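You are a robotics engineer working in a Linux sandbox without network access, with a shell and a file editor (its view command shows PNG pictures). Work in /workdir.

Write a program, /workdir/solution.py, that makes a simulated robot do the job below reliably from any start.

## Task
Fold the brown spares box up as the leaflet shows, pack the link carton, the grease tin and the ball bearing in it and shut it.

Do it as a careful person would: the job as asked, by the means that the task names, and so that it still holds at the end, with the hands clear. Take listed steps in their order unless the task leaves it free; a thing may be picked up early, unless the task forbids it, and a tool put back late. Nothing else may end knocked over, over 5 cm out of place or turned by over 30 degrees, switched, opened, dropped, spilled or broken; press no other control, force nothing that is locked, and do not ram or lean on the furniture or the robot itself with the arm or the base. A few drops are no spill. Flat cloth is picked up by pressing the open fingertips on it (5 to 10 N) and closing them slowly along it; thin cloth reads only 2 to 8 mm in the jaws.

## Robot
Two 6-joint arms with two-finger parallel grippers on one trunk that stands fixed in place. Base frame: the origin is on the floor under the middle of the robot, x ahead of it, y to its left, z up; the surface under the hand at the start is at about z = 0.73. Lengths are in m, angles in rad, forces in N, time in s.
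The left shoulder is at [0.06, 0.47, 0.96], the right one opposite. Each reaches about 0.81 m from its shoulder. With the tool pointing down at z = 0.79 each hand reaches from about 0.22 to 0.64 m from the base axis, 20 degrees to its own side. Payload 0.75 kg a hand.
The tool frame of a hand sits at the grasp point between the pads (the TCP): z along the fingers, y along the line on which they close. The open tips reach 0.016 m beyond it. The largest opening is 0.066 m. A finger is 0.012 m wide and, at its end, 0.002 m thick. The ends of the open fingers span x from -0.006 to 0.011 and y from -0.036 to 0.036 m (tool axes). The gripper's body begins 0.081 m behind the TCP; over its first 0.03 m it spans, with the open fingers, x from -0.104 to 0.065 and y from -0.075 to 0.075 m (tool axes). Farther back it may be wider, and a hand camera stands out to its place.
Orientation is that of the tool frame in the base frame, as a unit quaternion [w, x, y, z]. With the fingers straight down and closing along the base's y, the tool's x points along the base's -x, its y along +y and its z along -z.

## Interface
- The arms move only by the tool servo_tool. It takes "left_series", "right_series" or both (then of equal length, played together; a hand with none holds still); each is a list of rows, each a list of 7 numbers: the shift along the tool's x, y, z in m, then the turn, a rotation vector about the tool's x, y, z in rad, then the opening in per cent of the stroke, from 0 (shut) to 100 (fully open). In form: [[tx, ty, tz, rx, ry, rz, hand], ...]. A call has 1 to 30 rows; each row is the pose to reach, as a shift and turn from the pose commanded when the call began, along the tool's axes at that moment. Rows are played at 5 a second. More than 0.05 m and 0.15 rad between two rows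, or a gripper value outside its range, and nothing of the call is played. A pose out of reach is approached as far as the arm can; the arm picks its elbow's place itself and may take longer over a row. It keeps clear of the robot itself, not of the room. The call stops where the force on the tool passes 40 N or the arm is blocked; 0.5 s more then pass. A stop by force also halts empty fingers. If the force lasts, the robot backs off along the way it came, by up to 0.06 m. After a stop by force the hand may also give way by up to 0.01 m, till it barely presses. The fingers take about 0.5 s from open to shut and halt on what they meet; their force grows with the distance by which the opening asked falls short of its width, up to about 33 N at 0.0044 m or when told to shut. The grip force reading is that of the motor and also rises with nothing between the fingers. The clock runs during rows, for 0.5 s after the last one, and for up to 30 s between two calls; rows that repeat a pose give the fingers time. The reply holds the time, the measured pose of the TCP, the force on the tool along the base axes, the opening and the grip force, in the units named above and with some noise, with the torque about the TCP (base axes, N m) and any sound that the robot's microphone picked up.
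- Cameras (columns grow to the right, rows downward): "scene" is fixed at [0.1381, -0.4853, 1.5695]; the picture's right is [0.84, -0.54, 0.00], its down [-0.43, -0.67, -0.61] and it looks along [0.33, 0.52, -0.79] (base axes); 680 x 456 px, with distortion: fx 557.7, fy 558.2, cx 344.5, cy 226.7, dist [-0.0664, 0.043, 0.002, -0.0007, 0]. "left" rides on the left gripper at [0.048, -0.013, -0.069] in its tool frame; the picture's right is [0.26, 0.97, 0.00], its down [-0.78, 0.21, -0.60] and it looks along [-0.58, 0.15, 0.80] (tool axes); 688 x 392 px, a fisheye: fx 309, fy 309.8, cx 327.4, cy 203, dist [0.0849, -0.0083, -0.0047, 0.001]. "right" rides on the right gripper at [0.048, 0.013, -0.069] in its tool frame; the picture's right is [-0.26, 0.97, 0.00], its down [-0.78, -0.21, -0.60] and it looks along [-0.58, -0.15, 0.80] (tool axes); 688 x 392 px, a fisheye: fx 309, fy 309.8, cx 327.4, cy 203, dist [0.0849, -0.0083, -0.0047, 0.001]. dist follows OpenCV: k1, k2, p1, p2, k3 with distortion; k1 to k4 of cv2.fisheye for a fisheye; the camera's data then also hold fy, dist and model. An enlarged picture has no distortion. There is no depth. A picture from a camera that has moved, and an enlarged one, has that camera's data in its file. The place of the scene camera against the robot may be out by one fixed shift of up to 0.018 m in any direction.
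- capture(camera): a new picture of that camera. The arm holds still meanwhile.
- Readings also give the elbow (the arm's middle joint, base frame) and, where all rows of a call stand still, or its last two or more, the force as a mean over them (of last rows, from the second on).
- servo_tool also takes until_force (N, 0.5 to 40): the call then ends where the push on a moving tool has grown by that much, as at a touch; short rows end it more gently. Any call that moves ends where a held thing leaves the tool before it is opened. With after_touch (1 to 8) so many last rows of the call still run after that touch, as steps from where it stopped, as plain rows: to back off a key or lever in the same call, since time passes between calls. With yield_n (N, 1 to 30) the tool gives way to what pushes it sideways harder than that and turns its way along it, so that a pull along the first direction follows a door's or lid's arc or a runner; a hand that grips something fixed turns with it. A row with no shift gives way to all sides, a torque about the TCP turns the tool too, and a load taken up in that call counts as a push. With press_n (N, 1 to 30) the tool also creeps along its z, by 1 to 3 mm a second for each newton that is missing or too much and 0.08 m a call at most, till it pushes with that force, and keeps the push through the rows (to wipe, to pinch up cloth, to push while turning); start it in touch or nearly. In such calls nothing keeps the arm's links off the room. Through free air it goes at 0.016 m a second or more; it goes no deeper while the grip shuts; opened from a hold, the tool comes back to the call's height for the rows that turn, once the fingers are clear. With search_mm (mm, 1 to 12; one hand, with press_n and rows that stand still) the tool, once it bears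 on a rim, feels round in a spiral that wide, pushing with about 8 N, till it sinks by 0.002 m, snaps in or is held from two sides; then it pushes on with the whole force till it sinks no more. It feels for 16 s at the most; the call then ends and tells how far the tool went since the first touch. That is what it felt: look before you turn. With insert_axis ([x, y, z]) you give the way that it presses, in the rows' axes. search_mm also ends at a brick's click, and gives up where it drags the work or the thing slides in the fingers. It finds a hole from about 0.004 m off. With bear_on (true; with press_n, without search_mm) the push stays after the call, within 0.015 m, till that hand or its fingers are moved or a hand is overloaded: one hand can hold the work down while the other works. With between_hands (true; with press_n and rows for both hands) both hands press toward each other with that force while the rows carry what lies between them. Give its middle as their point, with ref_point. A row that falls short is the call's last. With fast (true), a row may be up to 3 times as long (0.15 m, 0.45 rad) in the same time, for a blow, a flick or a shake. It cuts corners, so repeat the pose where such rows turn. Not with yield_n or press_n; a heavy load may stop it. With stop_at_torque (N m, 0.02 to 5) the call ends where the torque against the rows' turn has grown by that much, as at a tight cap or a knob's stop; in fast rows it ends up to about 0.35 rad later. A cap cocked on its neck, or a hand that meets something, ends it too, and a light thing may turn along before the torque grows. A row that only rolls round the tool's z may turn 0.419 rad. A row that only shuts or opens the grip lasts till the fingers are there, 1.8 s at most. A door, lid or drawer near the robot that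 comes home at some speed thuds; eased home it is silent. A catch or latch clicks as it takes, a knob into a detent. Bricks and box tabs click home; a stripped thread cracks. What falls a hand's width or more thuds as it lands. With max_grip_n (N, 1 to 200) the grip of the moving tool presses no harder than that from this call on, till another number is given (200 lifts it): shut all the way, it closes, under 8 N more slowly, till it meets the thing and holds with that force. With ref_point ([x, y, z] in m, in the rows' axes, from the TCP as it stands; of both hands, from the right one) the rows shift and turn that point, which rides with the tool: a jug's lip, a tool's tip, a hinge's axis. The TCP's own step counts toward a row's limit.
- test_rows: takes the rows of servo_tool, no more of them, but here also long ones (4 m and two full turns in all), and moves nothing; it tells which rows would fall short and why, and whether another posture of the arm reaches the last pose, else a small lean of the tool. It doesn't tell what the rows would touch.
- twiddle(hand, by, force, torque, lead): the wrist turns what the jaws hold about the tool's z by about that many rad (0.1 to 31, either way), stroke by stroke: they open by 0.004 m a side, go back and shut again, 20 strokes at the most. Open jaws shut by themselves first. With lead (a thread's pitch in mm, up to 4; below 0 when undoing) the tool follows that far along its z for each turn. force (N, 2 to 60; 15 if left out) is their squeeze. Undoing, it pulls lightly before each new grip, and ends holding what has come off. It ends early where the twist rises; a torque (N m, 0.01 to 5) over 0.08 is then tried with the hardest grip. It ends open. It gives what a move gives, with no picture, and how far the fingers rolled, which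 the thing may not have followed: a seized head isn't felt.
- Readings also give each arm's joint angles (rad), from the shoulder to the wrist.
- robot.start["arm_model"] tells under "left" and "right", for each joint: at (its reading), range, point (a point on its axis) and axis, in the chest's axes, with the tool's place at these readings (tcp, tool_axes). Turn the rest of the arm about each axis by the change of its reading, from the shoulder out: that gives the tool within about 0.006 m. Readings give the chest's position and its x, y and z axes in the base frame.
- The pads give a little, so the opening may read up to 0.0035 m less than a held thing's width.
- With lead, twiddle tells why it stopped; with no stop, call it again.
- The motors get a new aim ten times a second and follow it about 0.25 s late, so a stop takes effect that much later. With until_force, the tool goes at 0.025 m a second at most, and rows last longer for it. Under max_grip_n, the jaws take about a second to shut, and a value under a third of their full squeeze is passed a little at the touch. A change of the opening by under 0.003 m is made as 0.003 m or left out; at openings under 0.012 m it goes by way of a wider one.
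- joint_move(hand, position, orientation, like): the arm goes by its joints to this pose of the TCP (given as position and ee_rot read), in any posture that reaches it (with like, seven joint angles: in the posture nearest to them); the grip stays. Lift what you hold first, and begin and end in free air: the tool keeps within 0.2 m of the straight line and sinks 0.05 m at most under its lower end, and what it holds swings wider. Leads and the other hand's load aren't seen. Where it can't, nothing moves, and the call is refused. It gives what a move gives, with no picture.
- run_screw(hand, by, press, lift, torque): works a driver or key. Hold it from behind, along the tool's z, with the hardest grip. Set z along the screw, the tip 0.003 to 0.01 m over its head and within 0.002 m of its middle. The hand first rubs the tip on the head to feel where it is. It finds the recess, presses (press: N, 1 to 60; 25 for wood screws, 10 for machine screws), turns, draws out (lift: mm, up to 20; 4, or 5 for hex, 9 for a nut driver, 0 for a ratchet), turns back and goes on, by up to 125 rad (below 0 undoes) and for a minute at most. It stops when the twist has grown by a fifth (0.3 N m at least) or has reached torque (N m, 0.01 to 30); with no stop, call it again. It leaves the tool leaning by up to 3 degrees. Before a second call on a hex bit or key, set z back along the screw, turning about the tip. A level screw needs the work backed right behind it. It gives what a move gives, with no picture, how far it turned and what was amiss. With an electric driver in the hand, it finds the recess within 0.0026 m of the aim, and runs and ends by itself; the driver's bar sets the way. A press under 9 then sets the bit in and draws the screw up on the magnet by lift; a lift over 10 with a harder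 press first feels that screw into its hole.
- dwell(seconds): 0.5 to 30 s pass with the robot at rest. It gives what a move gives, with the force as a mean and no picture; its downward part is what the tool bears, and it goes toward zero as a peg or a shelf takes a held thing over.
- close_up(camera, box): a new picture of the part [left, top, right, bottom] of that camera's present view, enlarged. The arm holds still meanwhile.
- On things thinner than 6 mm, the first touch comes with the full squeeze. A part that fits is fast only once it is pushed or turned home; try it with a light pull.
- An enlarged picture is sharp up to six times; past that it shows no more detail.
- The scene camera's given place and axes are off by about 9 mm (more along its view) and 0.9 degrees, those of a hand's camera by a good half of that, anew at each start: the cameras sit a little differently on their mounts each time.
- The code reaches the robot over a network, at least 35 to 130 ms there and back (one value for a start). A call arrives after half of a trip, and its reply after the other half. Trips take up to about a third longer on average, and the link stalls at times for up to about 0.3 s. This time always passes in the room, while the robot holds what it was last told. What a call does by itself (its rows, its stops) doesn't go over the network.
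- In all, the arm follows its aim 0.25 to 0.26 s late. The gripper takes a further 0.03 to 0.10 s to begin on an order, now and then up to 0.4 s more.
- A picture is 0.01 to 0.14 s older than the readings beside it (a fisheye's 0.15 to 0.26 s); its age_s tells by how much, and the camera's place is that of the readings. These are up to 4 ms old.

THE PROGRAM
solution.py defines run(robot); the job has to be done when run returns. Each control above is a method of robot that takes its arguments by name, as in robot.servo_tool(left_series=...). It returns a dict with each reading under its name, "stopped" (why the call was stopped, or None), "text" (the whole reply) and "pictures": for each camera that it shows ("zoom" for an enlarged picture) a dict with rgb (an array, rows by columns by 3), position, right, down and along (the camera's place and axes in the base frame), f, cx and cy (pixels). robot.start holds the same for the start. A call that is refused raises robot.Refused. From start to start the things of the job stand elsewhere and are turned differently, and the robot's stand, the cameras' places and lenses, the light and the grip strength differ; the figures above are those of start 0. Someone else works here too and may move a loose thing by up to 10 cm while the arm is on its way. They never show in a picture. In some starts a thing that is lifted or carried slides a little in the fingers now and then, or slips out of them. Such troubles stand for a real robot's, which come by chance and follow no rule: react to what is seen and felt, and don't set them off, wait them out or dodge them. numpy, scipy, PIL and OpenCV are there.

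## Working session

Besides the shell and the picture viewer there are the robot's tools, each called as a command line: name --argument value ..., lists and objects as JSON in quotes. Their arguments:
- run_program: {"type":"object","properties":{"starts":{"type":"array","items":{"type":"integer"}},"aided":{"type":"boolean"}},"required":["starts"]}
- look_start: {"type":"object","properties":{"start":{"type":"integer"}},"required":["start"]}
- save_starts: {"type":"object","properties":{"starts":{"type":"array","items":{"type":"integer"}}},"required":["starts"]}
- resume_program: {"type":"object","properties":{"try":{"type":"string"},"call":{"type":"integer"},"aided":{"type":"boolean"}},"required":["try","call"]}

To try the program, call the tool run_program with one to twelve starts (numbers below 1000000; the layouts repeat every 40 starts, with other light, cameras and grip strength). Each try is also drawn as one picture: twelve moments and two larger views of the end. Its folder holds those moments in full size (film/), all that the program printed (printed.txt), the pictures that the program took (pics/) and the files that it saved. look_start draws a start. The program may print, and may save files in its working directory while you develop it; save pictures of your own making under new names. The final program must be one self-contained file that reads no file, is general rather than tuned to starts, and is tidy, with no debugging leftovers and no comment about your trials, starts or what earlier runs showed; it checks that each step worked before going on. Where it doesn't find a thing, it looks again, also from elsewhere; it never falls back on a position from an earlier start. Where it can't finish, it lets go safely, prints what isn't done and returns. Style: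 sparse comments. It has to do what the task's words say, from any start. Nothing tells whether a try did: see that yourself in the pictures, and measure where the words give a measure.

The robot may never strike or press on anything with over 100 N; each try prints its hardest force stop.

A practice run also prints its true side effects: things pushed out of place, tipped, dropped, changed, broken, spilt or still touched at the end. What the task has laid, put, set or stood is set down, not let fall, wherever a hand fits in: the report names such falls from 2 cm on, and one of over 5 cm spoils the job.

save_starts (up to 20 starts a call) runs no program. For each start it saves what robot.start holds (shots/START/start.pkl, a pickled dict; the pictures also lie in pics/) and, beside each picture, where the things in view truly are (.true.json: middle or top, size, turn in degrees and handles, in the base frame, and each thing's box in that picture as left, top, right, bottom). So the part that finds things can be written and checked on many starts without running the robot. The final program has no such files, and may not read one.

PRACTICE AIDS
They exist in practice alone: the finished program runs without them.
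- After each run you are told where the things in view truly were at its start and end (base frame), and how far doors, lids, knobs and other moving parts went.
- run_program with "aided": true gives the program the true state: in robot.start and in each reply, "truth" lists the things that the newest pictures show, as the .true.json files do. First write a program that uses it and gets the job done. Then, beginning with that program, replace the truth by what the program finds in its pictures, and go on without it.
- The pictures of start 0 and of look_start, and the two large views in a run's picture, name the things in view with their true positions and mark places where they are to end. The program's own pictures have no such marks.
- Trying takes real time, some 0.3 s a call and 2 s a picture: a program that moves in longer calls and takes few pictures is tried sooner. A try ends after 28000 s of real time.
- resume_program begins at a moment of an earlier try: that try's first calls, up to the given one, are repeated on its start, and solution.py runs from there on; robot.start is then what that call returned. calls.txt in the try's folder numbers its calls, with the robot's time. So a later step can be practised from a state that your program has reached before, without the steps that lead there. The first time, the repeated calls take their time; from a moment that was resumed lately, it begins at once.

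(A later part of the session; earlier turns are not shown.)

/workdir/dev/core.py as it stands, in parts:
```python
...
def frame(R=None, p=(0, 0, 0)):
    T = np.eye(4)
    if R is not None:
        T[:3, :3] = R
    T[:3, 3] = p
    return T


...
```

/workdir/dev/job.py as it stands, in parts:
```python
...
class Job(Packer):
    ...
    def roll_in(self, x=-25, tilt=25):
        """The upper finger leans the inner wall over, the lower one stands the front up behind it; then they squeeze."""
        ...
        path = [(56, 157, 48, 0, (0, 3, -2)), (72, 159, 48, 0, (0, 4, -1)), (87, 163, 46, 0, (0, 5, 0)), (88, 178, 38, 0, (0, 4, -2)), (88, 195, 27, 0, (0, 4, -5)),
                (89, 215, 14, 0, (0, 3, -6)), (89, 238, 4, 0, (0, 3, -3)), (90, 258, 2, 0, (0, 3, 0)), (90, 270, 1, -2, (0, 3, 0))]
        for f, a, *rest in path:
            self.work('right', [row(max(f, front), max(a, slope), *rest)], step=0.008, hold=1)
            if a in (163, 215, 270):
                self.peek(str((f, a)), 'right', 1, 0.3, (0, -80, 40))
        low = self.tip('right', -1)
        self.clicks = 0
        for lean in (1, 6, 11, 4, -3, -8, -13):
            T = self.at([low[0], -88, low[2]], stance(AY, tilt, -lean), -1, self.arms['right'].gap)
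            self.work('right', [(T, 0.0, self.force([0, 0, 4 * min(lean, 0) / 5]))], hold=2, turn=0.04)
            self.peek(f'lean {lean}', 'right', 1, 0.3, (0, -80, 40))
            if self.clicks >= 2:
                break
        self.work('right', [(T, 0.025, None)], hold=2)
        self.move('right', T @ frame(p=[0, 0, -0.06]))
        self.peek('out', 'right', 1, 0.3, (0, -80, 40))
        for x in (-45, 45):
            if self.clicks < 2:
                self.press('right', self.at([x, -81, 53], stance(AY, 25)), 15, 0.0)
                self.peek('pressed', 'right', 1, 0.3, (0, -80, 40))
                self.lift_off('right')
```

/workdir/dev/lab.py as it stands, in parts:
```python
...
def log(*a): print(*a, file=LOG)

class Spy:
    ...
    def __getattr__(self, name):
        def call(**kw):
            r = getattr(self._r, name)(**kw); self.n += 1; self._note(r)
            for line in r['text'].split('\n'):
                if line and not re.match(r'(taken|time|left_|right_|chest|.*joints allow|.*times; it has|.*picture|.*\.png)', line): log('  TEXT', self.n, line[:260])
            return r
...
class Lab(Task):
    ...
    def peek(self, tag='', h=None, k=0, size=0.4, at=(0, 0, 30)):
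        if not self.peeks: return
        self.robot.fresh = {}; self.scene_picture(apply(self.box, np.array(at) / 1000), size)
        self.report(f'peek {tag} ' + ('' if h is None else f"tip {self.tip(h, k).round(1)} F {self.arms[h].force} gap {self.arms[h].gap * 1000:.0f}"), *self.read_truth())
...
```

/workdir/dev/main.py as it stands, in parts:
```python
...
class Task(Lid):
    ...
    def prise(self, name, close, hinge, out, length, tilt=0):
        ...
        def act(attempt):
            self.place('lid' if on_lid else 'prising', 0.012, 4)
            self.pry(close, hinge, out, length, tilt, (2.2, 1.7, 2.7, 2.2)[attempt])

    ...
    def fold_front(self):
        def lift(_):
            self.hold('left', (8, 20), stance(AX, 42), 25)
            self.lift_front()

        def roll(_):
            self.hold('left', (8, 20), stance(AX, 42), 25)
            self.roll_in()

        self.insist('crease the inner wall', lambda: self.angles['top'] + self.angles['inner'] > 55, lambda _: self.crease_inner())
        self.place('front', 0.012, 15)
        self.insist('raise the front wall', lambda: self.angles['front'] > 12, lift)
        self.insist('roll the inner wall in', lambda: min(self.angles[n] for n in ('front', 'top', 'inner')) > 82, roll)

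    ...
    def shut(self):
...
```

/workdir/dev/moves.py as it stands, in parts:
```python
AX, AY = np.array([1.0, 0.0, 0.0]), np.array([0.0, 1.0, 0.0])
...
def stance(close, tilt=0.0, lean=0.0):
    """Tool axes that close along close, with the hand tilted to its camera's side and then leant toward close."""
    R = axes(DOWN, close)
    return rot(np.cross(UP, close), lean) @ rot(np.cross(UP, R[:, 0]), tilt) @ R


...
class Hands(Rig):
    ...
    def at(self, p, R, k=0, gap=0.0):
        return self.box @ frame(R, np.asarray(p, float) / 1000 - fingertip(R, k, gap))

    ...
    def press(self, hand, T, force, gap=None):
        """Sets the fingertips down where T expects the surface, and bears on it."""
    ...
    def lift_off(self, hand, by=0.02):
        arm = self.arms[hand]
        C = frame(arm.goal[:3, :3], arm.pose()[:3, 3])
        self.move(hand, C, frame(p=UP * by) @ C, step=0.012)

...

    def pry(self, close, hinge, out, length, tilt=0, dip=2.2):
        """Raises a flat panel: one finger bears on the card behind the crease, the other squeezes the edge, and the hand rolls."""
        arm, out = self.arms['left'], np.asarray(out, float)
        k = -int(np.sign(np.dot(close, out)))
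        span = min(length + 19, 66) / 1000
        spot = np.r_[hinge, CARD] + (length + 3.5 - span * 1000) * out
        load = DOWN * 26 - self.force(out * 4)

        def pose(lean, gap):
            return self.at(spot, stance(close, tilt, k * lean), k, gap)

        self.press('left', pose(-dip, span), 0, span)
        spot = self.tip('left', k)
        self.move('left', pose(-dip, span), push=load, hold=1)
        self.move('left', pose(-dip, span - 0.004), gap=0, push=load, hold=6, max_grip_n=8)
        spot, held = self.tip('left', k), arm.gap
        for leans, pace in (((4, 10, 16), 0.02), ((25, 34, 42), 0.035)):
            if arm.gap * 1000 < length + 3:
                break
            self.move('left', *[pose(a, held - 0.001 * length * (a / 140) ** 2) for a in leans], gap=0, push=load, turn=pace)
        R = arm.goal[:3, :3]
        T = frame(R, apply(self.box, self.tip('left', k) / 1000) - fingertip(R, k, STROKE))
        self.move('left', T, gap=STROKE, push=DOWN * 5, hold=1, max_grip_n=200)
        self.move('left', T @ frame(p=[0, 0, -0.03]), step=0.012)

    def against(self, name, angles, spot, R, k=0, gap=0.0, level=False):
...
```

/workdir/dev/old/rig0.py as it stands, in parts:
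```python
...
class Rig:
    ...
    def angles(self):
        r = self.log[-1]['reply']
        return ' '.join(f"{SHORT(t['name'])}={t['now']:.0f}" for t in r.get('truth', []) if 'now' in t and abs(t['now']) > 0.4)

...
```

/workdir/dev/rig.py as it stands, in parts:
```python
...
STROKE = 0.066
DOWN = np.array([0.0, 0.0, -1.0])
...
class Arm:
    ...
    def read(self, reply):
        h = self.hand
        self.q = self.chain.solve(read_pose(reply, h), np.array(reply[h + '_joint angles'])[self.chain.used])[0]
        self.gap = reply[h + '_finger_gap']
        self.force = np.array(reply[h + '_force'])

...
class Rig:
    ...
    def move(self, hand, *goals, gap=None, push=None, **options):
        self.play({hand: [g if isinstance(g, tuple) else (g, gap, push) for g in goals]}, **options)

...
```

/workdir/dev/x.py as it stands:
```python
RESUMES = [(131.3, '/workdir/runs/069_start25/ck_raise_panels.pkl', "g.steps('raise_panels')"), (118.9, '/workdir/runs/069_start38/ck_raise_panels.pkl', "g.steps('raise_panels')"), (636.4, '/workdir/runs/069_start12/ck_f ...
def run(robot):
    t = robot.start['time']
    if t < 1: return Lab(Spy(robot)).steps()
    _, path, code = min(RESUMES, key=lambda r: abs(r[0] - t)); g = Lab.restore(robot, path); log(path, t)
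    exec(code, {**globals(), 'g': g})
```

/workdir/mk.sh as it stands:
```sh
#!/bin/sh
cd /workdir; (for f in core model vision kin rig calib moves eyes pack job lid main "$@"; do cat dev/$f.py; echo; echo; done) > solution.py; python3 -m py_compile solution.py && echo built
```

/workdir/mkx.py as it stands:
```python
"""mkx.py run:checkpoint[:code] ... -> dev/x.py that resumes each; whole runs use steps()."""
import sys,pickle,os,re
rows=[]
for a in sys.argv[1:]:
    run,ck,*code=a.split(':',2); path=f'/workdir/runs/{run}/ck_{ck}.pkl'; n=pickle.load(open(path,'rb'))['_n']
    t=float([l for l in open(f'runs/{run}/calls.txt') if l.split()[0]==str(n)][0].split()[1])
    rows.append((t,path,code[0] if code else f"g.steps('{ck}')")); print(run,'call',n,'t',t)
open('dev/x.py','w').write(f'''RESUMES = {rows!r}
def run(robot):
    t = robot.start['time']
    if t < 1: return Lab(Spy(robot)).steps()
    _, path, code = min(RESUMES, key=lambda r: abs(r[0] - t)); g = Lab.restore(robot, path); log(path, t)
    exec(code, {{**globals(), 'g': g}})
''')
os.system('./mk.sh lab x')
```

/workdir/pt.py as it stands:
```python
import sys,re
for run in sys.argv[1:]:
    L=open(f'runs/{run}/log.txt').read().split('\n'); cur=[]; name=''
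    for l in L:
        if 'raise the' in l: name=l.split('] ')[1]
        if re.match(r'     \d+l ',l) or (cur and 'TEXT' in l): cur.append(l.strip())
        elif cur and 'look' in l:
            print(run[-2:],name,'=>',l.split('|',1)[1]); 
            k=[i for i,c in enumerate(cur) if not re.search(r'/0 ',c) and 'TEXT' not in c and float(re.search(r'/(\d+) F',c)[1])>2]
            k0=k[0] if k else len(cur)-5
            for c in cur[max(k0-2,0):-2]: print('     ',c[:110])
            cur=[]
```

```bash
cd /workdir; python3 - <<'E'
m=open('dev/moves.py').read()
m=m.replace("tilt=0, dip=2.2):","tilt=0, dip=2.7):")
m=m.replace("""        self.move('left', pose(-dip, span - 0.004), gap=0, push=load, hold=6, max_grip_n=8)
""","""        self.move('left', pose(-dip, span - 0.002), gap=0, push=load, hold=3, max_grip_n=9)
        self.move('left', *[pose(0.1 * i - dip, span - 0.0035) for i in range(1, 9)], gap=0, push=load)
""").replace("for leans, pace in (((4, 10, 16), 0.02), ((25, 34, 42), 0.035)):","for leans, pace in (((4, 10, 16), 0.015), ((25, 34, 42), 0.035)):")
m=m.replace("""        self.move('left', T, gap=STROKE, push=DOWN * 5, hold=1, max_grip_n=200)
        self.move('left', T @ frame(p=[0, 0, -0.03]), step=0.012)
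""","""        self.move('left', T, gap=STROKE, push=DOWN * 20, hold=2, max_grip_n=200)
        self.lift_off('left', 0.03)
""")
open('dev/moves.py','w').write(m)
t=open('dev/main.py').read()
t=t.replace("(2.2, 1.7, 2.7, 2.2)[attempt]","(2.7, 3.1, 2.3, 2.7)[attempt]")
t=t.replace("""            self.roll_in()

""","""            if self.angles['front'] < 80:
                self.roll_in()
            self.press_wall()

""").replace("lambda: min(self.angles[n] for n in ('front', 'top', 'inner')) > 82, roll)","lambda: self.angles['front'] > 85 and self.angles['top'] > 80, roll)")
open('dev/main.py','w').write(t)
j=open('dev/job.py').read()
a=j.index("        for x in (-45, 45):\n            if self.clicks")
j=j[:a]+'''
    def press_wall(self):
        """Presses the rolled wall down over each tab."""
        for x in (-45, 45):
            self.press('right', self.at([x, -81.5, 53], stance(AY, 25)), 15, 0.0)
            self.lift_off('right')
'''
j=j.replace("            self.peek(f'lean {lean}', 'right', 1, 0.3, (0, -80, 40))\n","").replace("(1, 6, 11, 4, -3, -8, -13)","(1, 6, 11, 4, -3, -8, -13, -16)")
open('dev/job.py','w').write(j)
b=open('dev/lab.py').read()
b=b.replace("r'(taken|time|","r'(taken|time|stops so far|")
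open('dev/lab.py','w').write(b)
E
python3 mkx.py 069_start25:raise_panels; grep -n "lean\|peek out\|click" runs/070_start12/log.txt | cut -c1-170 | head
```

```text
built
069_start25 call 90 t 131.3
15:[412 744s]   peek lean 1 tip [-25.4 -70.4  28.6] F [-3.1 -5.6 -5. ] gap 16 |  ??? | off 1 -1 -0.1
16:[414 746s]   peek lean 6 tip [-25.9 -73.   27.9] F [ 0.6  5.4 -7.1] gap 14 | front=89 inner=85 top=81 ??? | off 1 -1 -0.3
17:[416 748s]   peek lean 11 tip [-26.  -75.   28.8] F [ 1.4  5.6 -8.5] gap 12 | inner=99 top=73 ??? | off 1 -1 -0.3
18:[418 750s]   peek lean 4 tip [-25.8 -75.3  29.8] F [-3.  -7.4 -4.3] gap 11 |  ??? | off 1 -1 -0.2
19:[420 751s]   peek lean -3 tip [-26.  -77.8  28.5] F [-3.2 -8.7 -2.9] gap 8 | front=90 inner=106 ??? | off 1 -1 -0.2
20:  TEXT 421 heard: click, click
21:[422 753s]   peek lean -8 tip [-25.9 -77.5  27.9] F [-3.4 -9.5  1.1] gap 10 | inner=101 top=80 ??? | off 1 -0 -0.2
22:[425 756s]   peek out tip [-49.9 -56.8  93.8] F [-0.1 -0.1 -1.1] gap 25 |  ??? | off 1 -0 -0.2
```

run_program --starts '[25,38,2,7,33]' --aided true

```text
start 25: the program ran to its end; ended at 1397 s after 753 calls; force stops 0; side effects: none; picture: runs/072_start25/film.png
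truly, at the start (base frame, m): brown spares box middle [0.387, 0.058, 0.731], turned 17.0 degrees; link carton middle [0.507, -0.158, 0.739], turned 128.0 degrees; brown spares box inside top [0.387, 0.059, 0.733], turned 17.0 degrees; grease tin middle [0.309, -0.201, 0.739], turned -51.0 degrees; ball bearing middle [0.648, -0.13, 0.739], turned -22.0 degrees; brown spares box back wall middle [0.355, 0.165, 0.731], turned to -0.0 degrees (shut 90.0, open 0.0); brown spares box left side middle [0.285, 0.027, 0.731], turned to 0.0 degrees (shut 90.0, open 0.0); brown spares box left back ear middle [0.253, 0.134, 0.731], turned to 0.0 degrees (shut 90.0, open 0.0); brown spares box right side middle [0.489, 0.088, 0.731], turned to -0.0 degrees (shut 90.0, open 0.0); brown spares box right back ear middle [0.457, 0.195, 0.731], turned to 0.0 degrees (shut 90.0, open 0.0); brown spares box front wall middle [0.419, -0.049, 0.731], turned to -0.0 degrees (shut 90.0, open 0.0); brown spares box inner wall middle [0.436, -0.103, 0.731], turned to -0.0 degrees (shut 90.0, open 0.0); brown spares box left front ear middle [0.318, -0.081, 0.731], turned to -0.0 degrees (shut 90.0, open 0.0); brown spares box wall top middle [0.427, -0.076, 0.731], turned to -0.0 degrees (shut 90.0, open 0.0); brown spares box lid middle [0.324, 0.267, 0.731], turned to -0.0 degrees (shut 90.0, open 0.0); wheel fork middle [0.404, -0.389, 0.751], turned -88.0 degrees
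truly, at the end (base frame, m): brown spares box middle [0.393, -0.126, 0.731], turned 0.0 degrees; brown spares box inside top [0.393, -0.124, 0.733], turned 0.0 degrees; wheel fork middle [0.274, -0.461, 0.751], turned -87.0 degrees; wheel fork middle [0.274, -0.387, 0.751], turned -92.0 degrees; wheel fork middle [0.404, -0.459, 0.751], turned -93.0 degrees; wheel fork middle [0.404, -0.389, 0.751], turned -88.0 degrees; brown spares box wall top middle [0.393, -0.21, 0.782], turned to 78.7 degrees (shut 90.0, open 0.0); brown spares box left front ear middle [0.34, -0.209, 0.757], turned to 89.6 degrees (shut 90.0, open 0.0); brown spares box front wall middle [0.393, -0.213, 0.757], turned to 89.5 degrees (shut 90.0, open 0.0); brown spares box inner wall middle [0.393, -0.206, 0.758], turned to 100.3 degrees (shut 90.0, open 0.0); brown spares box lid flap middle [0.393, -0.201, 0.761], turned to 87.3 degrees (shut 90.0, open 0.0); skate leaflet middle [0.629, -0.71, 0.863], turned -90.0 degrees
truly, parts that move: brown spares box back wall turns from 90 (shut) to 0 (open) degrees: -0 at the start, -1 to 90.5 on the way, 87.7 at the end; brown spares box left side turns from 90 (shut) to 0 (open) degrees: 0 at the start, 0 to 158.5 on the way, 89.3 at the end; brown spares box left back ear turns from 90 (shut) to 0 (open) degrees: 0 at the start, -70.8 to 172 on the way, 89.5 at the end; brown spares box right side turns from 90 (shut) to 0 (open) degrees: -0 at the start, -0 to 158.8 on the way, 89.3 at the end; brown spares box right back ear turns from 90 (shut) to 0 (open) degrees: 0 at the start, -71.6 to 172 on the way, 90.9 at the end; brown spares box front wall turns from 90 (shut) to 0 (open) degrees: -0 at the start, -0.4 to 92.2 on the way, 89.5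 at the end; brown spares box inner wall turns from 90 (shut) to 0 (open) degrees: -0 at the start, -0 to 111.3 on the way, 100.3 at the end; brown spares box left front ear turns from 90 (shut) to 0 (open) degrees: -0 at the start, -70.8 to 137.9 on the way, 89.6 at the end
done 753 1397

start 38: the program ran to its end; ended at 1367 s after 732 calls; force stops 0; side effects: none; picture: runs/072_start38/film.png
truly, at the start (base frame, m): brown spares box middle [0.39, 0.077, 0.731], turned -17.0 degrees; link carton middle [0.622, -0.21, 0.739], turned 101.0 degrees; brown spares box inside top [0.39, 0.079, 0.733], turned -17.0 degrees; grease tin middle [0.537, -0.167, 0.739], turned 36.0 degrees; ball bearing middle [0.392, -0.169, 0.739], turned -128.0 degrees; brown spares box left side middle [0.287, 0.108, 0.731], turned to -0.0 degrees (shut 90.0, open 0.0); brown spares box left back ear middle [0.32, 0.215, 0.731], turned to 0.0 degrees (shut 90.0, open 0.0); brown spares box back wall middle [0.422, 0.184, 0.731], turned to -0.0 degrees (shut 90.0, open 0.0); brown spares box left front ear middle [0.255, 0.0, 0.731], turned to -0.0 degrees (shut 90.0, open 0.0); brown spares box front wall middle [0.357, -0.03, 0.731], turned to -0.0 degrees (shut 90.0, open 0.0); brown spares box wall top middle [0.349, -0.057, 0.731], turned to -0.0 degrees (shut 90.0, open 0.0); brown spares box right side middle [0.492, 0.047, 0.731], turned to 0.0 degrees (shut 90.0, open 0.0); brown spares box inner wall middle [0.341, -0.084, 0.731], turned to 0.0 degrees (shut 90.0, open 0.0); brown spares box right back ear middle [0.524, 0.153, 0.731], turned to 0.0 degrees (shut 90.0, open 0.0); wheel fork middle [0.274, -0.511, 0.751], turned -87.0 degrees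; brown spares box right front ear middle [0.459, -0.061, 0.731], turned to -0.0 degrees (shut 90.0, open 0.0)
truly, at the end (base frame, m): brown spares box middle [0.389, -0.129, 0.731], turned -1.0 degrees; brown spares box inside top [0.389, -0.127, 0.733], turned -1.0 degrees; wheel fork middle [0.274, -0.511, 0.751], turned -87.0 degrees; wheel fork middle [0.274, -0.437, 0.751], turned -92.0 degrees; wheel fork middle [0.404, -0.509, 0.751], turned -93.0 degrees; polish bottle middle [0.4, 0.668, 0.77], turned -90.0 degrees; wheel fork middle [0.404, -0.439, 0.751], turned -88.0 degrees; felt wheel middle [0.322, 0.704, 0.739], turned 90.0 degrees; compound bar middle [0.405, 0.739, 0.766], turned -98.0 degrees; felt wheel middle [0.322, 0.787, 0.739], turned 90.0 degrees; brown spares box wall top middle [0.387, -0.212, 0.782], turned to 77.5 degrees (shut 90.0, open 0.0); compound bar middle [0.405, 0.807, 0.766], turned -84.0 degrees; brown spares box left front ear middle [0.335, -0.211, 0.757], turned to 89.6 degrees (shut 90.0, open 0.0); brown spares box front wall middle [0.387, -0.215, 0.757], turned to 89.6 degrees (shut 90.0, open 0.0); brown spares box inner wall middle [0.387, -0.208, 0.758], turned to 101.5 degrees (shut 90.0, open 0.0); brown spares box lid flap middle [0.387, -0.204, 0.76], turned to 88.2 degrees (shut 90.0, open 0.0)
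truly, parts that move: brown spares box left side turns from 90 (shut) to 0 (open) degrees: -0 at the start, -0 to 157 on the way, 89.2 at the end; brown spares box left back ear turns from 90 (shut) to 0 (open) degrees: 0 at the start, -66 to 172 on the way, 91.1 at the end; brown spares box back wall turns from 90 (shut) to 0 (open) degrees: -0 at the start, -0.4 to 90.5 on the way, 88.6 at the end; brown spares box left front ear turns from 90 (shut) to 0 (open) degrees: -0 at the start, -66.1 to 139.4 on the way, 89.6 at the end; brown spares box front wall turns from 90 (shut) to 0 (open) degrees: -0 at the start, -0.7 to 92.2 on the way, 89.6 at the end; brown spares box wall top turns from 90 (shut) to 0 (open) degrees: -0 at the start, -0 to 93.9 on the way, 77.5 at the end; brown spares box right side turns from 90 (shut) to 0 (open) degrees: 0 at the start, 0 to 159 on the way, 89.4 at the end; brown spares box inner wall turns from 90 (shut) to 0 (open) degrees: 0 at the start, 0 to 118.9 on the way, 101.5 at the end
done 732 1367

start 2: the program ran to its end; ended at 1466 s after 799 calls; force stops 2, the hardest at 79 N; side effects: none; picture: runs/072_start2/film.png
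truly, at the start (base frame, m): brown spares box middle [0.466, 0.181, 0.731], turned 1.0 degrees; link carton middle [0.613, -0.127, 0.739], turned -173.0 degrees; brown spares box inside top [0.466, 0.183, 0.733], turned 1.0 degrees; grease tin middle [0.521, -0.08, 0.739], turned -31.0 degrees; ball bearing middle [0.438, -0.13, 0.739], turned 100.0 degrees; brown spares box back wall middle [0.465, 0.293, 0.731], turned to -0.0 degrees (shut 90.0, open 0.0); brown spares box left back ear middle [0.358, 0.291, 0.731], turned to 0.0 degrees (shut 90.0, open 0.0); brown spares box left side middle [0.359, 0.18, 0.731], turned to -0.0 degrees (shut 90.0, open 0.0); brown spares box right back ear middle [0.571, 0.294, 0.731], turned to 0.0 degrees (shut 90.0, open 0.0); brown spares box right side middle [0.573, 0.182, 0.731], turned to -0.0 degrees (shut 90.0, open 0.0); brown spares box lid middle [0.463, 0.399, 0.731], turned to 0.0 degrees (shut 90.0, open 0.0); brown spares box front wall middle [0.468, 0.069, 0.731], turned to -0.0 degrees (shut 90.0, open 0.0); brown spares box left lid wing middle [0.367, 0.401, 0.731], turned to 0.0 degrees (shut 90.0, open 0.0); brown spares box left front ear middle [0.361, 0.067, 0.731], turned to -0.0 degrees (shut 90.0, open 0.0); brown spares box wall top middle [0.468, 0.041, 0.731], turned to -0.0 degrees (shut 90.0, open 0.0); brown spares box right lid wing middle [0.56, 0.404, 0.731], turned to 0.0 degrees (shut 90.0, open 0.0)
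truly, at the end (base frame, m): brown spares box middle [0.43, -0.14, 0.731], turned -2.0 degrees; brown spares box inside top [0.43, -0.138, 0.733], turned -2.0 degrees; wheel fork middle [0.374, -0.461, 0.751], turned -87.0 degrees; wheel fork middle [0.374, -0.387, 0.751], turned -92.0 degrees; wheel fork middle [0.504, -0.459, 0.751], turned -93.0 degrees; polish bottle middle [0.5, 0.718, 0.77], turned -90.0 degrees; wheel fork middle [0.504, -0.389, 0.751], turned -88.0 degrees; brown spares box wall top middle [0.427, -0.223, 0.782], turned to 78.0 degrees (shut 90.0, open 0.0); brown spares box front wall middle [0.427, -0.226, 0.757], turned to 89.6 degrees (shut 90.0, open 0.0); brown spares box inner wall middle [0.427, -0.219, 0.758], turned to 101.0 degrees (shut 90.0, open 0.0)
truly, parts that move: brown spares box back wall turns from 90 (shut) to 0 (open) degrees: -0 at the start, -0.5 to 90.5 on the way, 88.7 at the end; brown spares box left back ear turns from 90 (shut) to 0 (open) degrees: 0 at the start, -68.3 to 172 on the way, 90.6 at the end; brown spares box left side turns from 90 (shut) to 0 (open) degrees: -0 at the start, -0 to 157.7 on the way, 89.3 at the end; brown spares box right back ear turns from 90 (shut) to 0 (open) degrees: 0 at the start, -72.5 to 172 on the way, 91.2 at the end; brown spares box right side turns from 90 (shut) to 0 (open) degrees: -0 at the start, -0.1 to 159.1 on the way, 89.6 at the end; brown spares box lid turns from 90 (shut) to 0 (open) degrees: 0 at the start, -1.1 to 92.1 on the way, 92.1 at the end; brown spares box front wall turns from 90 (shut) to 0 (open) degrees: -0 at the start, -0.1 to 92.2 on the way, 89.6 at the end; brown spares box left lid wing turns from 90 (shut) to 0 (open) degrees: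 0 at the start, 0 to 172 on the way, 101.5 at the end
done 799 1466

start 7: the program ran to its end; ended at 644 s after 331 calls; force stops 1, the hardest at 56 N; side effects: none; picture: runs/072_start7/film.png
truly, at the start (base frame, m): brown spares box middle [0.455, 0.155, 0.731], turned 20.0 degrees; link carton middle [0.491, -0.114, 0.739], turned -174.0 degrees; brown spares box inside top [0.454, 0.156, 0.733], turned 20.0 degrees; grease tin middle [0.482, -0.203, 0.739], turned 105.0 degrees; ball bearing middle [0.363, -0.122, 0.739], turned 3.0 degrees; brown spares box left side middle [0.355, 0.118, 0.731], turned to 0.0 degrees (shut 90.0, open 0.0); brown spares box left front ear middle [0.394, 0.013, 0.731], turned to -0.0 degrees (shut 90.0, open 0.0); brown spares box left back ear middle [0.316, 0.222, 0.731], turned to 0.0 degrees (shut 90.0, open 0.0); brown spares box front wall middle [0.493, 0.05, 0.731], turned to -0.0 degrees (shut 90.0, open 0.0); brown spares box wall top middle [0.503, 0.023, 0.731], turned to -0.0 degrees (shut 90.0, open 0.0); brown spares box back wall middle [0.416, 0.26, 0.731], turned to -0.0 degrees (shut 90.0, open 0.0); wheel fork middle [0.454, -0.389, 0.751], turned -88.0 degrees; wheel fork middle [0.324, -0.387, 0.751], turned -92.0 degrees; brown spares box inner wall middle [0.513, -0.003, 0.731], turned to -0.0 degrees (shut 90.0, open 0.0); brown spares box right side middle [0.555, 0.192, 0.731], turned to -0.0 degrees (shut 90.0, open 0.0); brown spares box left lid wing middle [0.288, 0.329, 0.731], turned to 0.0 degrees (shut 90.0, open 0.0)
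truly, at the end (base frame, m): brown spares box middle [0.387, 0.17, 0.732], turned 2.0 degrees; link carton middle [0.564, -0.235, 0.739], turned -175.0 degrees; brown spares box inside top [0.387, 0.171, 0.733], turned 2.0 degrees; grease tin middle [0.453, -0.229, 0.739], turned 105.0 degrees; ball bearing middle [0.346, -0.229, 0.739], turned 3.0 degrees; wheel fork middle [0.324, -0.461, 0.751], turned -87.0 degrees; brown spares box lid flap middle [0.377, 0.49, 0.732], turned to 0.2 degrees (shut 90.0, open 0.0); wheel fork middle [0.324, -0.387, 0.751], turned -92.0 degrees; brown spares box left lid wing middle [0.284, 0.388, 0.732], turned to 0.1 degrees (shut 90.0, open 0.0); brown spares box lid middle [0.38, 0.388, 0.731], turned to -0.0 degrees (shut 90.0, open 0.0); wheel fork middle [0.454, -0.459, 0.751], turned -93.0 degrees; wheel fork middle [0.454, -0.389, 0.751], turned -88.0 degrees; polish bottle middle [0.45, 0.718, 0.77], turned -90.0 degrees; brown spares box left back ear middle [0.278, 0.27, 0.751], turned to -42.0 degrees (shut 90.0, open 0.0); felt wheel middle [0.372, 0.754, 0.739], turned 90.0 degrees; brown spares box right lid wing middle [0.477, 0.394, 0.732], turned to 0.1 degrees (shut 90.0, open 0.0)
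truly, parts that move: brown spares box left side turns from 90 (shut) to 0 (open) degrees: 0 at the start, 0 to 159.9 on the way, 75.3 at the end; brown spares box left front ear turns from 90 (shut) to 0 (open) degrees: -0 at the start, -75.4 to -0 on the way, -41.6 at the end; brown spares box left back ear turns from 90 (shut) to 0 (open) degrees: 0 at the start, -75.4 to 0 on the way, -42 at the end; brown spares box front wall turns from 90 (shut) to 0 (open) degrees: -0 at the start, -0.1 to 0.2 on the way, 0 at the end; brown spares box wall top turns from 90 (shut) to 0 (open) degrees: -0 at the start, -0 to 11.6 on the way, 0.1 at the end; brown spares box back wall turns from 90 (shut) to 0 (open) degrees: -0 at the start, -0.1 to 0.2 on the way, -0 at the end; brown spares box inner wall turns from 90 (shut) to 0 (open) degrees: -0 at the start, -0 to 48 on the way, 19.6 at the end; brown spares box right side turns from 90 (shut) to 0 (open) degrees: -0 at the start, -0 to 158.3 on the way, 91.9 at the end
FAILED fold_ears could not fold the back ears in

start 33: the program ran to its end; ended at 493 s after 260 calls; force stops 2, the hardest at 43 N; side effects: none; picture: runs/072_start33/film.png
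truly, at the start (base frame, m): brown spares box middle [0.409, 0.002, 0.731], turned 20.0 degrees; link carton middle [0.621, -0.299, 0.739], turned -25.0 degrees; brown spares box inside top [0.409, 0.004, 0.733], turned 20.0 degrees; grease tin middle [0.455, -0.3, 0.739], turned 28.0 degrees; ball bearing middle [0.293, -0.247, 0.739], turned -70.0 degrees; brown spares box back wall middle [0.371, 0.107, 0.731], turned to -0.0 degrees (shut 90.0, open 0.0); brown spares box left back ear middle [0.271, 0.07, 0.731], turned to 0.0 degrees (shut 90.0, open 0.0); wheel fork middle [0.404, -0.539, 0.751], turned -88.0 degrees; brown spares box left side middle [0.309, -0.034, 0.731], turned to 0.0 degrees (shut 90.0, open 0.0); brown spares box lid middle [0.334, 0.207, 0.731], turned to 0.0 degrees (shut 90.0, open 0.0); brown spares box right back ear middle [0.471, 0.144, 0.731], turned to 0.0 degrees (shut 90.0, open 0.0); brown spares box left lid wing middle [0.243, 0.177, 0.731], turned to 0.0 degrees (shut 90.0, open 0.0); brown spares box right side middle [0.51, 0.039, 0.731], turned to -0.0 degrees (shut 90.0, open 0.0); wheel fork middle [0.274, -0.537, 0.751], turned -92.0 degrees; wheel fork middle [0.404, -0.609, 0.751], turned -93.0 degrees; brown spares box front wall middle [0.448, -0.103, 0.731], turned to -0.0 degrees (shut 90.0, open 0.0)
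truly, at the end (base frame, m): brown spares box middle [0.376, 0.166, 0.732], turned 3.0 degrees; link carton middle [0.531, -0.229, 0.739], turned -25.0 degrees; brown spares box inside top [0.376, 0.168, 0.733], turned 3.0 degrees; grease tin middle [0.455, -0.3, 0.739], turned 28.0 degrees; ball bearing middle [0.293, -0.247, 0.739], turned -70.0 degrees; brown spares box front wall middle [0.381, 0.054, 0.732], turned to 0.0 degrees (shut 90.0, open 0.0); brown spares box wall top middle [0.383, 0.026, 0.732], turned to 0.7 degrees (shut 90.0, open 0.0); brown spares box right front ear middle [0.484, 0.065, 0.754], turned to -39.7 degrees (shut 90.0, open 0.0); brown spares box inner wall middle [0.384, 0.0, 0.74], turned to 18.0 degrees (shut 90.0, open 0.0); brown spares box right side middle [0.461, 0.17, 0.757], turned to 81.8 degrees (shut 90.0, open 0.0); brown spares box left front ear middle [0.28, 0.054, 0.754], turned to -33.2 degrees (shut 90.0, open 0.0); brown spares box left side middle [0.291, 0.162, 0.757], turned to 81.6 degrees (shut 90.0, open 0.0); brown spares box left back ear middle [0.312, 0.258, 0.76], turned to 66.5 degrees (shut 90.0, open 0.0); brown spares box back wall middle [0.371, 0.278, 0.732], turned to 0.2 degrees (shut 90.0, open 0.0); brown spares box right back ear middle [0.47, 0.278, 0.754], turned to -30.4 degrees (shut 90.0, open 0.0); box leaflet middle [0.655, 0.092, 0.873], turned -92.0 degrees
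truly, parts that move: brown spares box back wall turns from 90 (shut) to 0 (open) degrees: -0 at the start, -0.1 to 0.4 on the way, 0.2 at the end; brown spares box left back ear turns from 90 (shut) to 0 (open) degrees: 0 at the start, -62.9 to 129.7 on the way, 66.5 at the end; brown spares box left side turns from 90 (shut) to 0 (open) degrees: 0 at the start, 0 to 156 on the way, 81.6 at the end; brown spares box lid turns from 90 (shut) to 0 (open) degrees: 0 at the start, -0.4 to 0.1 on the way, -0 at the end; brown spares box right back ear turns from 90 (shut) to 0 (open) degrees: 0 at the start, -71.5 to 0.1 on the way, -30.4 at the end; brown spares box left lid wing turns from 90 (shut) to 0 (open) degrees: 0 at the start, 0 to 0.1 on the way, 0.1 at the end; brown spares box right side turns from 90 (shut) to 0 (open) degrees: -0 at the start, -0 to 158.8 on the way, 81.8 at the end; brown spares box front wall turns from 90 (shut) to 0 (open) degrees: -0 at the start, -0.3 to 0.3 on the way, 0 at the end
FAILED fold_ears row 1 steps farther than a row can; nothing moved
```

```bash
cd /workdir
cat > lg.sh <<'E'
#!/bin/sh
grep -v '^     [0-9]*[lr] ' /workdir/runs/$1/log.txt | grep -v 'shove\| rake ' | sed 's/the commanded pose is now the measured one//; s/(the readings are from after the stop)//; s/ ???* | off/ | off/' | cut -c1-${2:-170}
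E
chmod +x lg.sh; ./lg.sh 072_start7 | tail -22; echo; ./lg.sh 072_start33 | tail -12; echo; ./lg.sh 072_start2 | sed -n '/checkpoint fold_front/,$p'
```

```text
[213 399s] TROUBLE left hand out of reach, approached as far as the arm can: row 18 (row 18: the arm would meet the robot's body; short by 0.011 m and 0.0 rad)
[227 426s]   look (0.384 0.163 1) |   | off 1 0 0.2
[227 426s] fold a side up #1
[238 454s]   peek top tip [-43.6  21.1  16.5] F [-6.1 -0.5 12.3] gap 66 | bear-=-75 fear-=-75 side-=160 | off 1 1 -0.0
[248 472s]   look (0.385 0.164 1) | bear-=-42 fear-=-42 side-=94  | off 1 1 -0.1
[248 472s] fold a side up #0
[259 500s]   peek top tip [45.8 20.4 17.6] F [ 9.8 -2.3  6.4] gap 66 | bear+=-70 fear+=-70 side+=158 side-=91 | off -0 0 0.0
[269 518s]   look (0.384 0.164 1) | bear+=-37 fear+=-37 side+=92  | off -0 1 0.0
[269 518s] === checkpoint fold_ears
[269 518s] fold the back ears in #0
  TEXT 276 left hand out of reach, approached as far as the arm can: row 18 (row 18: the arm would meet the robot's body; short by 0.008 m and 0.0 rad)
[276 534s] TROUBLE left hand out of reach, approached as far as the arm can: row 18 (row 18: the arm would meet the robot's body; short by 0.008 m and 0.0 rad)
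[290 560s]   look (0.385 0.163 1) | side-=83  | off 1 -1 -0.1
[290 560s] fold the back ears in #1
  TEXT 297 left hand out of reach, approached as far as the arm can: row 18 (row 18: the arm would meet the robot's body; short by 0.02 m and 0.017 rad)
[297 576s] TROUBLE left hand out of reach, approached as far as the arm can: row 18 (row 18: the arm would meet the robot's body; short by 0.02 m and 0.017 rad)
[311 602s]   look (0.385 0.163 1) | side-=78  | off 1 0 0.2
[311 602s] fold the back ears in #2
  TEXT 317 left hand out of reach, approached as far as the arm can: row 18 (row 18: the arm would meet the robot's body; short by 0.029 m and 0.017 rad)
[317 617s] TROUBLE left hand out of reach, approached as far as the arm can: row 18 (row 18: the arm would meet the robot's body; short by 0.029 m and 0.017 rad)
[331 644s]   look (0.388 0.164 2) | side-=75  | off 3 1 0.4
[331 644s] FAILED fold_ears: could not fold the back ears in

[210 402s]   peek top tip [45.1 21.1 16.4] F [ 9.4 -1.8  7.7] gap 66 | bear+=-72 fear+=-72 side+=159 | off -1 0 0.4
[220 418s]   look (0.384 0.160 1) | bear+=-38 fear+=-38 side+=92  | off -1 0 0.5
[220 418s] === checkpoint fold_ears
[220 418s] fold the back ears in #0
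  TEXT 225 stopped in row 18 (left hand): the force on the tool passed its limit at 40 N ; 
[225 432s] TROUBLE stopped in row 18 (left hand): the force on the tool passed its limit at 40 N ; 
[239 457s]   look (0.385 0.160 2) | side-=88  | off 1 0 0.2
[239 457s] fold the back ears in #1
[248 476s]   peek top tip [-47.7  58.6  23.8] F [-1.1  2.4  1.5] gap 0 | bear-=130 side-=82 | off -2 -1 0.8
  TEXT 251 stopped in row 12 (left hand): the force on the tool passed its limit at 43 N ; 
[251 482s] TROUBLE stopped in row 12 (left hand): the force on the tool passed its limit at 43 N ; 
[259 493s] FAILED fold_ears: row 1 steps farther than a row can; nothing moved

[418 766s] === checkpoint fold_front
[418 766s] crease the inner wall #0
[428 786s]   peek top tip [ -36.8 -110.2   36.4] F [ -7.6 -11.8  11.5] gap 15 | fear+=73 fear-=73 inner=44 top=91 | off -1 -1 0.9
[438 803s]   look (0.428 0.079 -2) | fear+=71 fear-=71 inner=22 top=46  | off 1 -1 0.2
[438 803s] raise the front wall #0
[449 825s]   peek lift tip [ -8.8 -96.8  82.9] F [-2.3 -9.1 -1.6] gap 2 | fear+=85 fear-=85 front=72 inner=7 side+=79 side-=79 top=21 | off 2 -1 0.5
[461 844s]   look (0.429 0.078 -1) | fear+=71 fear-=71 front=34 inner=16 top=35 ? | off 1 -1 0.2
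[461 844s] roll the inner wall in #0
[471 863s]   peek (87, 163) tip [-27.2 -48.   68.3] F [-2.7 -8.1  4.7] gap 56 | fear+=102 fear-=102 front=92 inner=23 top=45 | off 1 -1 0.1
[475 867s]   peek (89, 215) tip [-23.2 -47.7  47.2] F [ -8.8 -15.7  22.1] gap 40 | fear+=97 fear-=97 inner=81 side+=82 side-=82 top=24 | off 1 -1 0.3
  TEXT 477 stopped in row 3 (right hand): the held thing left the tool; 
[480 872s]   peek (90, 270) tip [-23.4 -73.   20.8] F [-2.9 -9.1 -0.1] gap 14 | fear+=90 fear-=90 front=90 inner=96 side+=88 side-=88 top=74 | off 1 -1 0.2
[491 888s]   peek out tip [-48.1 -51.1  82.3] F [ 0.4 -0.5 -1. ] gap 25 | inner=103 top=76 | off 1 -1 0.1
  TEXT 499 heard: click, click
[516 922s]   look (0.428 0.079 -2) | inner=98 top=81 ? | off 2 -1 0.2
[516 922s] === checkpoint crease_ears
[516 922s] crease the back ears #0
[525 942s]   peek pinched tip [-76.8  42.   20.6] F [-0.2  2.8 -0.5] gap 9 | bear-=172 | off 1 1 -1.0
[530 952s]   peek pinched tip [79.5 41.2 19.8] F [-1.   3.1  3.1] gap 9 | bear+=172 bear-=92 | off 1 1 -0.6
[541 973s]   look (0.429 0.078 -2) | bear+=92 ? | off 1 1 -0.6
[541 973s] === checkpoint pack
[544 980s] slide the box to its place #0
[566 1021s]   look (0.429 -0.044 -0) | inner=100 top=79  | off -2 3 -0.8
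[611 1099s]   look (0.429 -0.045 -0) |  ? | off -0 -1 -0.0
[611 1099s] === checkpoint raise_lid_panels
[611 1099s] slide the box to its place #0
[625 1123s]   look (0.429 -0.073 -1) |   | off -1 1 -0.5
[625 1123s] raise the wing- #0
[643 1160s]   look (0.430 -0.074 -3) | wing-=29  | off 2 -2 -2.3
[643 1160s] raise the wing+ #0
[660 1196s]   look (0.427 -0.077 -0) | wing+=28  | off -3 -3 2.8
[660 1196s] raise the flap #0
[678 1231s]   look (0.428 -0.086 -0) | flap=27 ? | off 0 -9 0.3
[678 1231s] === checkpoint fold_lid_panels
[678 1231s] slide the box to its place #0
[693 1257s]   look (0.432 -0.128 -0) |   | off -3 2 -0.6
[693 1257s] fold a wing up #0
[704 1283s]   peek top tip [ 41.3 254.6   8.3] F [ 0.4  1.2 20.3] gap 65 | wing+=172 | off 2 0 0.6
[714 1302s]   look (0.432 -0.128 -0) | wing+=102 ? | off 2 0 0.7
[714 1302s] fold a wing up #0
[725 1328s]   peek top tip [-45.2 261.8   7.5] F [-5.7  5.5 19.2] gap 66 | wing-=172 | off -0 0 -0.2
[735 1347s]   look (0.432 -0.128 -0) | wing-=102  | off -0 0 -0.2
[735 1347s] fold the flap up #0
[743 1365s]   peek top tip [ -1.1 283.   27.3] F [-1.5  5.   1.5] gap 40 | flap=126 | off -0 0 -0.1
[753 1383s]   look (0.432 -0.128 -0) | flap=66 ? | off -0 0 -0.1
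[753 1383s] === checkpoint shut
[753 1383s] shut the lid #0
[762 1404s]   peek lifted tip [  0.2 205.8 194.1] F [-3.2  6.3 -1.3] gap 2 | flap=47 lid=13 | off 2 -11 -0.2
[768 1412s]   look (0.432 -0.129 -0) | flap=66 | off 1 -0 -0.0
[771 1421s]   peek 122 tip [ -3.5  34.2 142.8] F [-3.2  6.4  0.1] gap 40 | back=90 lid=29 | off 1 -1 -1.0
[777 1429s]   look (0.435 -0.136 -1) | lid=62 | off 1 -3 -0.5
[780 1435s]   peek engaged tip [ -0.4 -58.5 104.7] F [3.2 2.1 0.7] gap 44 | lid=66 | off 0 -0 -0.1
[783 1438s]   peek behind tip [ 0.5 92.1 36.4] F [-3.   4.1  1.9] gap 50 |  | off -0 -0 -0.1
[785 1441s]   peek short -0.1 tip [ -1.2 -68.9  81.5] F [ 0.3 -3.4  1.5] gap 30 | flap=112 lid=71 | off -0 -1 -0.2
[787 1443s]   peek tuck tip [ -1.2 -74.2  56.7] F [ 0.9 -2.   1.3] gap 33 | flap=106 lid=80 | off -0 -2 -0.2
[789 1446s]   peek shut tip [ -3.  -47.9  51.1] F [-3.  -2.6  1.4] gap 39 | back=89 flap=88 lid=92 | off -1 -3 -0.3
[799 1466s]   look (0.434 -0.139 -2) |  | off -1 -3 -0.3
[799 1466s] === checkpoint end
```

View /workdir/runs/072_start38/film.png

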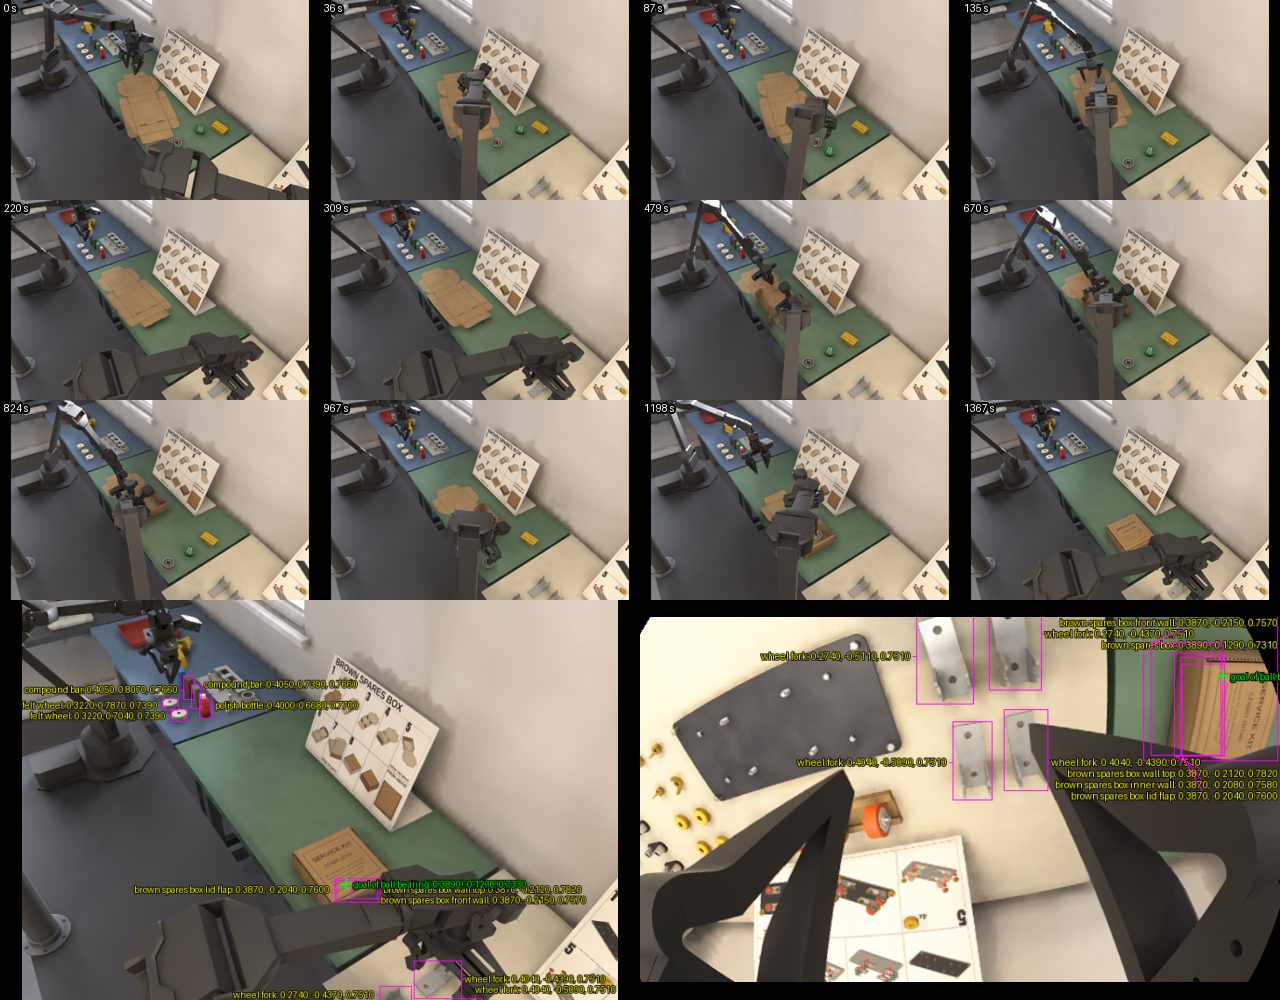

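```bash
cd /workdir; ./lg.sh 072_start2 | sed -n '1,/checkpoint fold_front/p' | grep -v 'slide the box' | cut -c1-150; sed -n '2,8p' runs/047_start12/printed.txt >/dev/null; grep -v '^   ' runs/047_start12/printed.txt | head -8 | cut -c1-150; for s in 25 38 7 33; do echo -n "$s: "; ./lg.sh 072_start$s | grep -A3 'raise the [iswf][nil]' | grep -o 'raise the [a-z+-]* #.\|| [a-z+=0-9 -]*| off.*' | tr '\n' ' ' | cut -c1-900; echo; done
```

```text
[44 66s] edges [ 0.352 -0.264] views [('l', 207, 6.6), ('l', 204, 5.8)] gauge [3.6 0.6 0. ] 0.13
[44 66s] === checkpoint stow
[81 118s] === checkpoint raise_panels
[96 144s]   look (0.442 0.188 3) |  ? | off 10 1 2.0
[119 188s]   look (0.434 0.186 1) |  ? | off 6 -2 1.8
[119 188s] raise the inner #0
[136 227s]   look (0.433 0.197 1) | inner=17  | off -1 11 0.2
[136 227s] raise the side- #0
[154 264s]   look (0.448 0.198 3) | side-=23  | off 16 1 1.4
[154 264s] raise the side+ #0
[177 308s]   look (0.436 0.187 2) |  ? | off 8 -0 2.4
[196 348s]   look (0.421 0.189 1) | side+=24  | off -15 2 -0.7
[196 348s] === checkpoint fold_sides
  TEXT 201 stopped in row 2 (left hand): the force on the tool passed its limit at 79 N ; 
[201 356s] TROUBLE stopped in row 2 (left hand): the force on the tool passed its limit at 79 N ; 
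[212 373s]   look (0.334 0.193 -26) |  ? | off -87 7 -27.5
[240 426s]   look (0.412 0.145 -8) |  ? | off -19 5 -8.8
[265 472s]   look (0.429 0.139 -1) |  ? | off -4 -2 -2.5
[265 472s] fold a side up #0
[276 500s]   peek top tip [-45.8  19.2  17.9] F [-6.3 -1.5  7.9] gap 66 | bear-=-68 fear-=-68 side-=158 | off -0 0 0.1
[286 517s]   look (0.430 0.139 -1) | bear-=-37 fear-=-37 side-=92  | off 1 0 -0.0
[286 517s] fold a side up #0
[297 545s]   peek top tip [47.2 20.5 16.5] F [7.7 0.1 9.7] gap 66 | bear+=-72 fear+=-73 side+=159 | off -1 -1 0.1
[307 562s]   look (0.429 0.139 -1) | bear+=-38 fear+=-38 side+=92  | off -0 0 0.2
[307 562s] === checkpoint fold_ears
[307 562s] fold the back ears in #0
[316 582s]   peek top tip [-45.5  59.1  21.7] F [-1.9  2.   0.8] gap 0 | bear-=128 side-=80 | off -1 -1 0.8
  TEXT 320 stopped in row 2 (left hand): the force on the tool passed its limit at 42 N ; 
[320 588s] TROUBLE stopped in row 2 (left hand): the force on the tool passed its limit at 42 N ; 
[336 614s]   look (0.427 0.138 -0) | bear-=66 side+=83  | off -1 -1 0.5
[336 614s] fold the back ears in #1
[345 636s]   peek top tip [58.2 55.4 27.4] F [-1.7  1.5  1.4] gap 0 | bear+=143 | off 1 0 -0.6
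[356 652s]   look (0.427 0.138 -0) | bear+=74  | off 1 0 -0.6
[372 678s]   look (0.427 0.078 -1) |   | off -2 0 -0.9
[372 678s] fold the front ears in #0
[381 698s]   peek top tip [-58.4 -56.2  25.5] F [-1.8 -3.7  1.6] gap 0 | fear-=137 side-=72 | off 0 0 -0.2
[386 709s]   peek top tip [ 55.6 -56.6  24.6] F [-3.5 -3.8  1.4] gap 0 | fear+=136 fear-=71 side-=75 | off 1 -0 0.3
[397 726s]   look (0.427 0.079 -2) | fear+=71 ? | off 1 -0 -0.5
[397 726s] set the sides upright #0
[418 766s]   look (0.427 0.080 -2) | side+=92 side-=92  | off -0 1 0.2
[418 766s] === checkpoint fold_front
out tip [-54.6 -68.5  75.4] F [ 2.6  5.1 -0.3] gap 25 | front=90 inner=103 top=76 ??? | off [-0. -0.] 0 
  SOUND 293 heard: click, click
pressed -45 tip [-44.  -80.8  53.3] F [-0.3  1.2 16.9] gap 0 | front=90 inner=92 top=87 ??? | off [-0. -0.] 0 
off tip [-45.  -82.7  68.3] F [-1.3 -1.3 -3. ] gap 0 | front=89 inner=92 top=87 ??? | off [-0. -0.] 0 
pressed 45 tip [ 45.3 -79.1  52.8] F [ 0.7  0.  17.8] gap 0 | front=89 inner=90 top=89 ??? | off [-0. -0.] 0 
off tip [ 43.3 -79.6  66.9] F [-0.5 -0.1 -1.6] gap 0 | front=89 inner=90 top=89 ??? | off [-0. -0.] 0 
Traceback (most recent call last):
25: raise the inner #0 | inner=16  | off -0 8 -0.2 raise the side- #0 | side-=20  | off 9 1 1.0 raise the side+ #0 | side+=19  | off -1 0 0.5 raise the wing- #0 | wing-=27  | off 2 -2 -2.1 raise the wing+ #0 | wing+=8  | off -0 1 0.0 raise the wing+ #1 | wing+=30  | off -2 -2 1.3 raise the flap #0 | flap=26  | off 0 -9 0.2 

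38: raise the inner #0 raise the side- #0 |   | off -0 -2 -0.5 raise the side+ #0 |   | off 3 -1 0.4 | side+=23  | off -10 2 -0.6 raise the wing- #0 | wing-=26  | off 3 -2 -2.1 raise the wing+ #0 | wing+=27  | off -3 -3 2.4 raise the flap #0 | flap=26  | off 0 -10 0.3 

7: raise the inner #0 | inner=20  | off -0 14 -0.3 raise the side- #0 | side-=24  | off 12 2 1.2 raise the side+ #0 

33: raise the inner #0 | inner=18  | off -0 12 -0.5 raise the side- #0 | side-=22  | off 12 2 0.8 raise the side+ #0 | side+=24  | off -10 1 -0.2 
```

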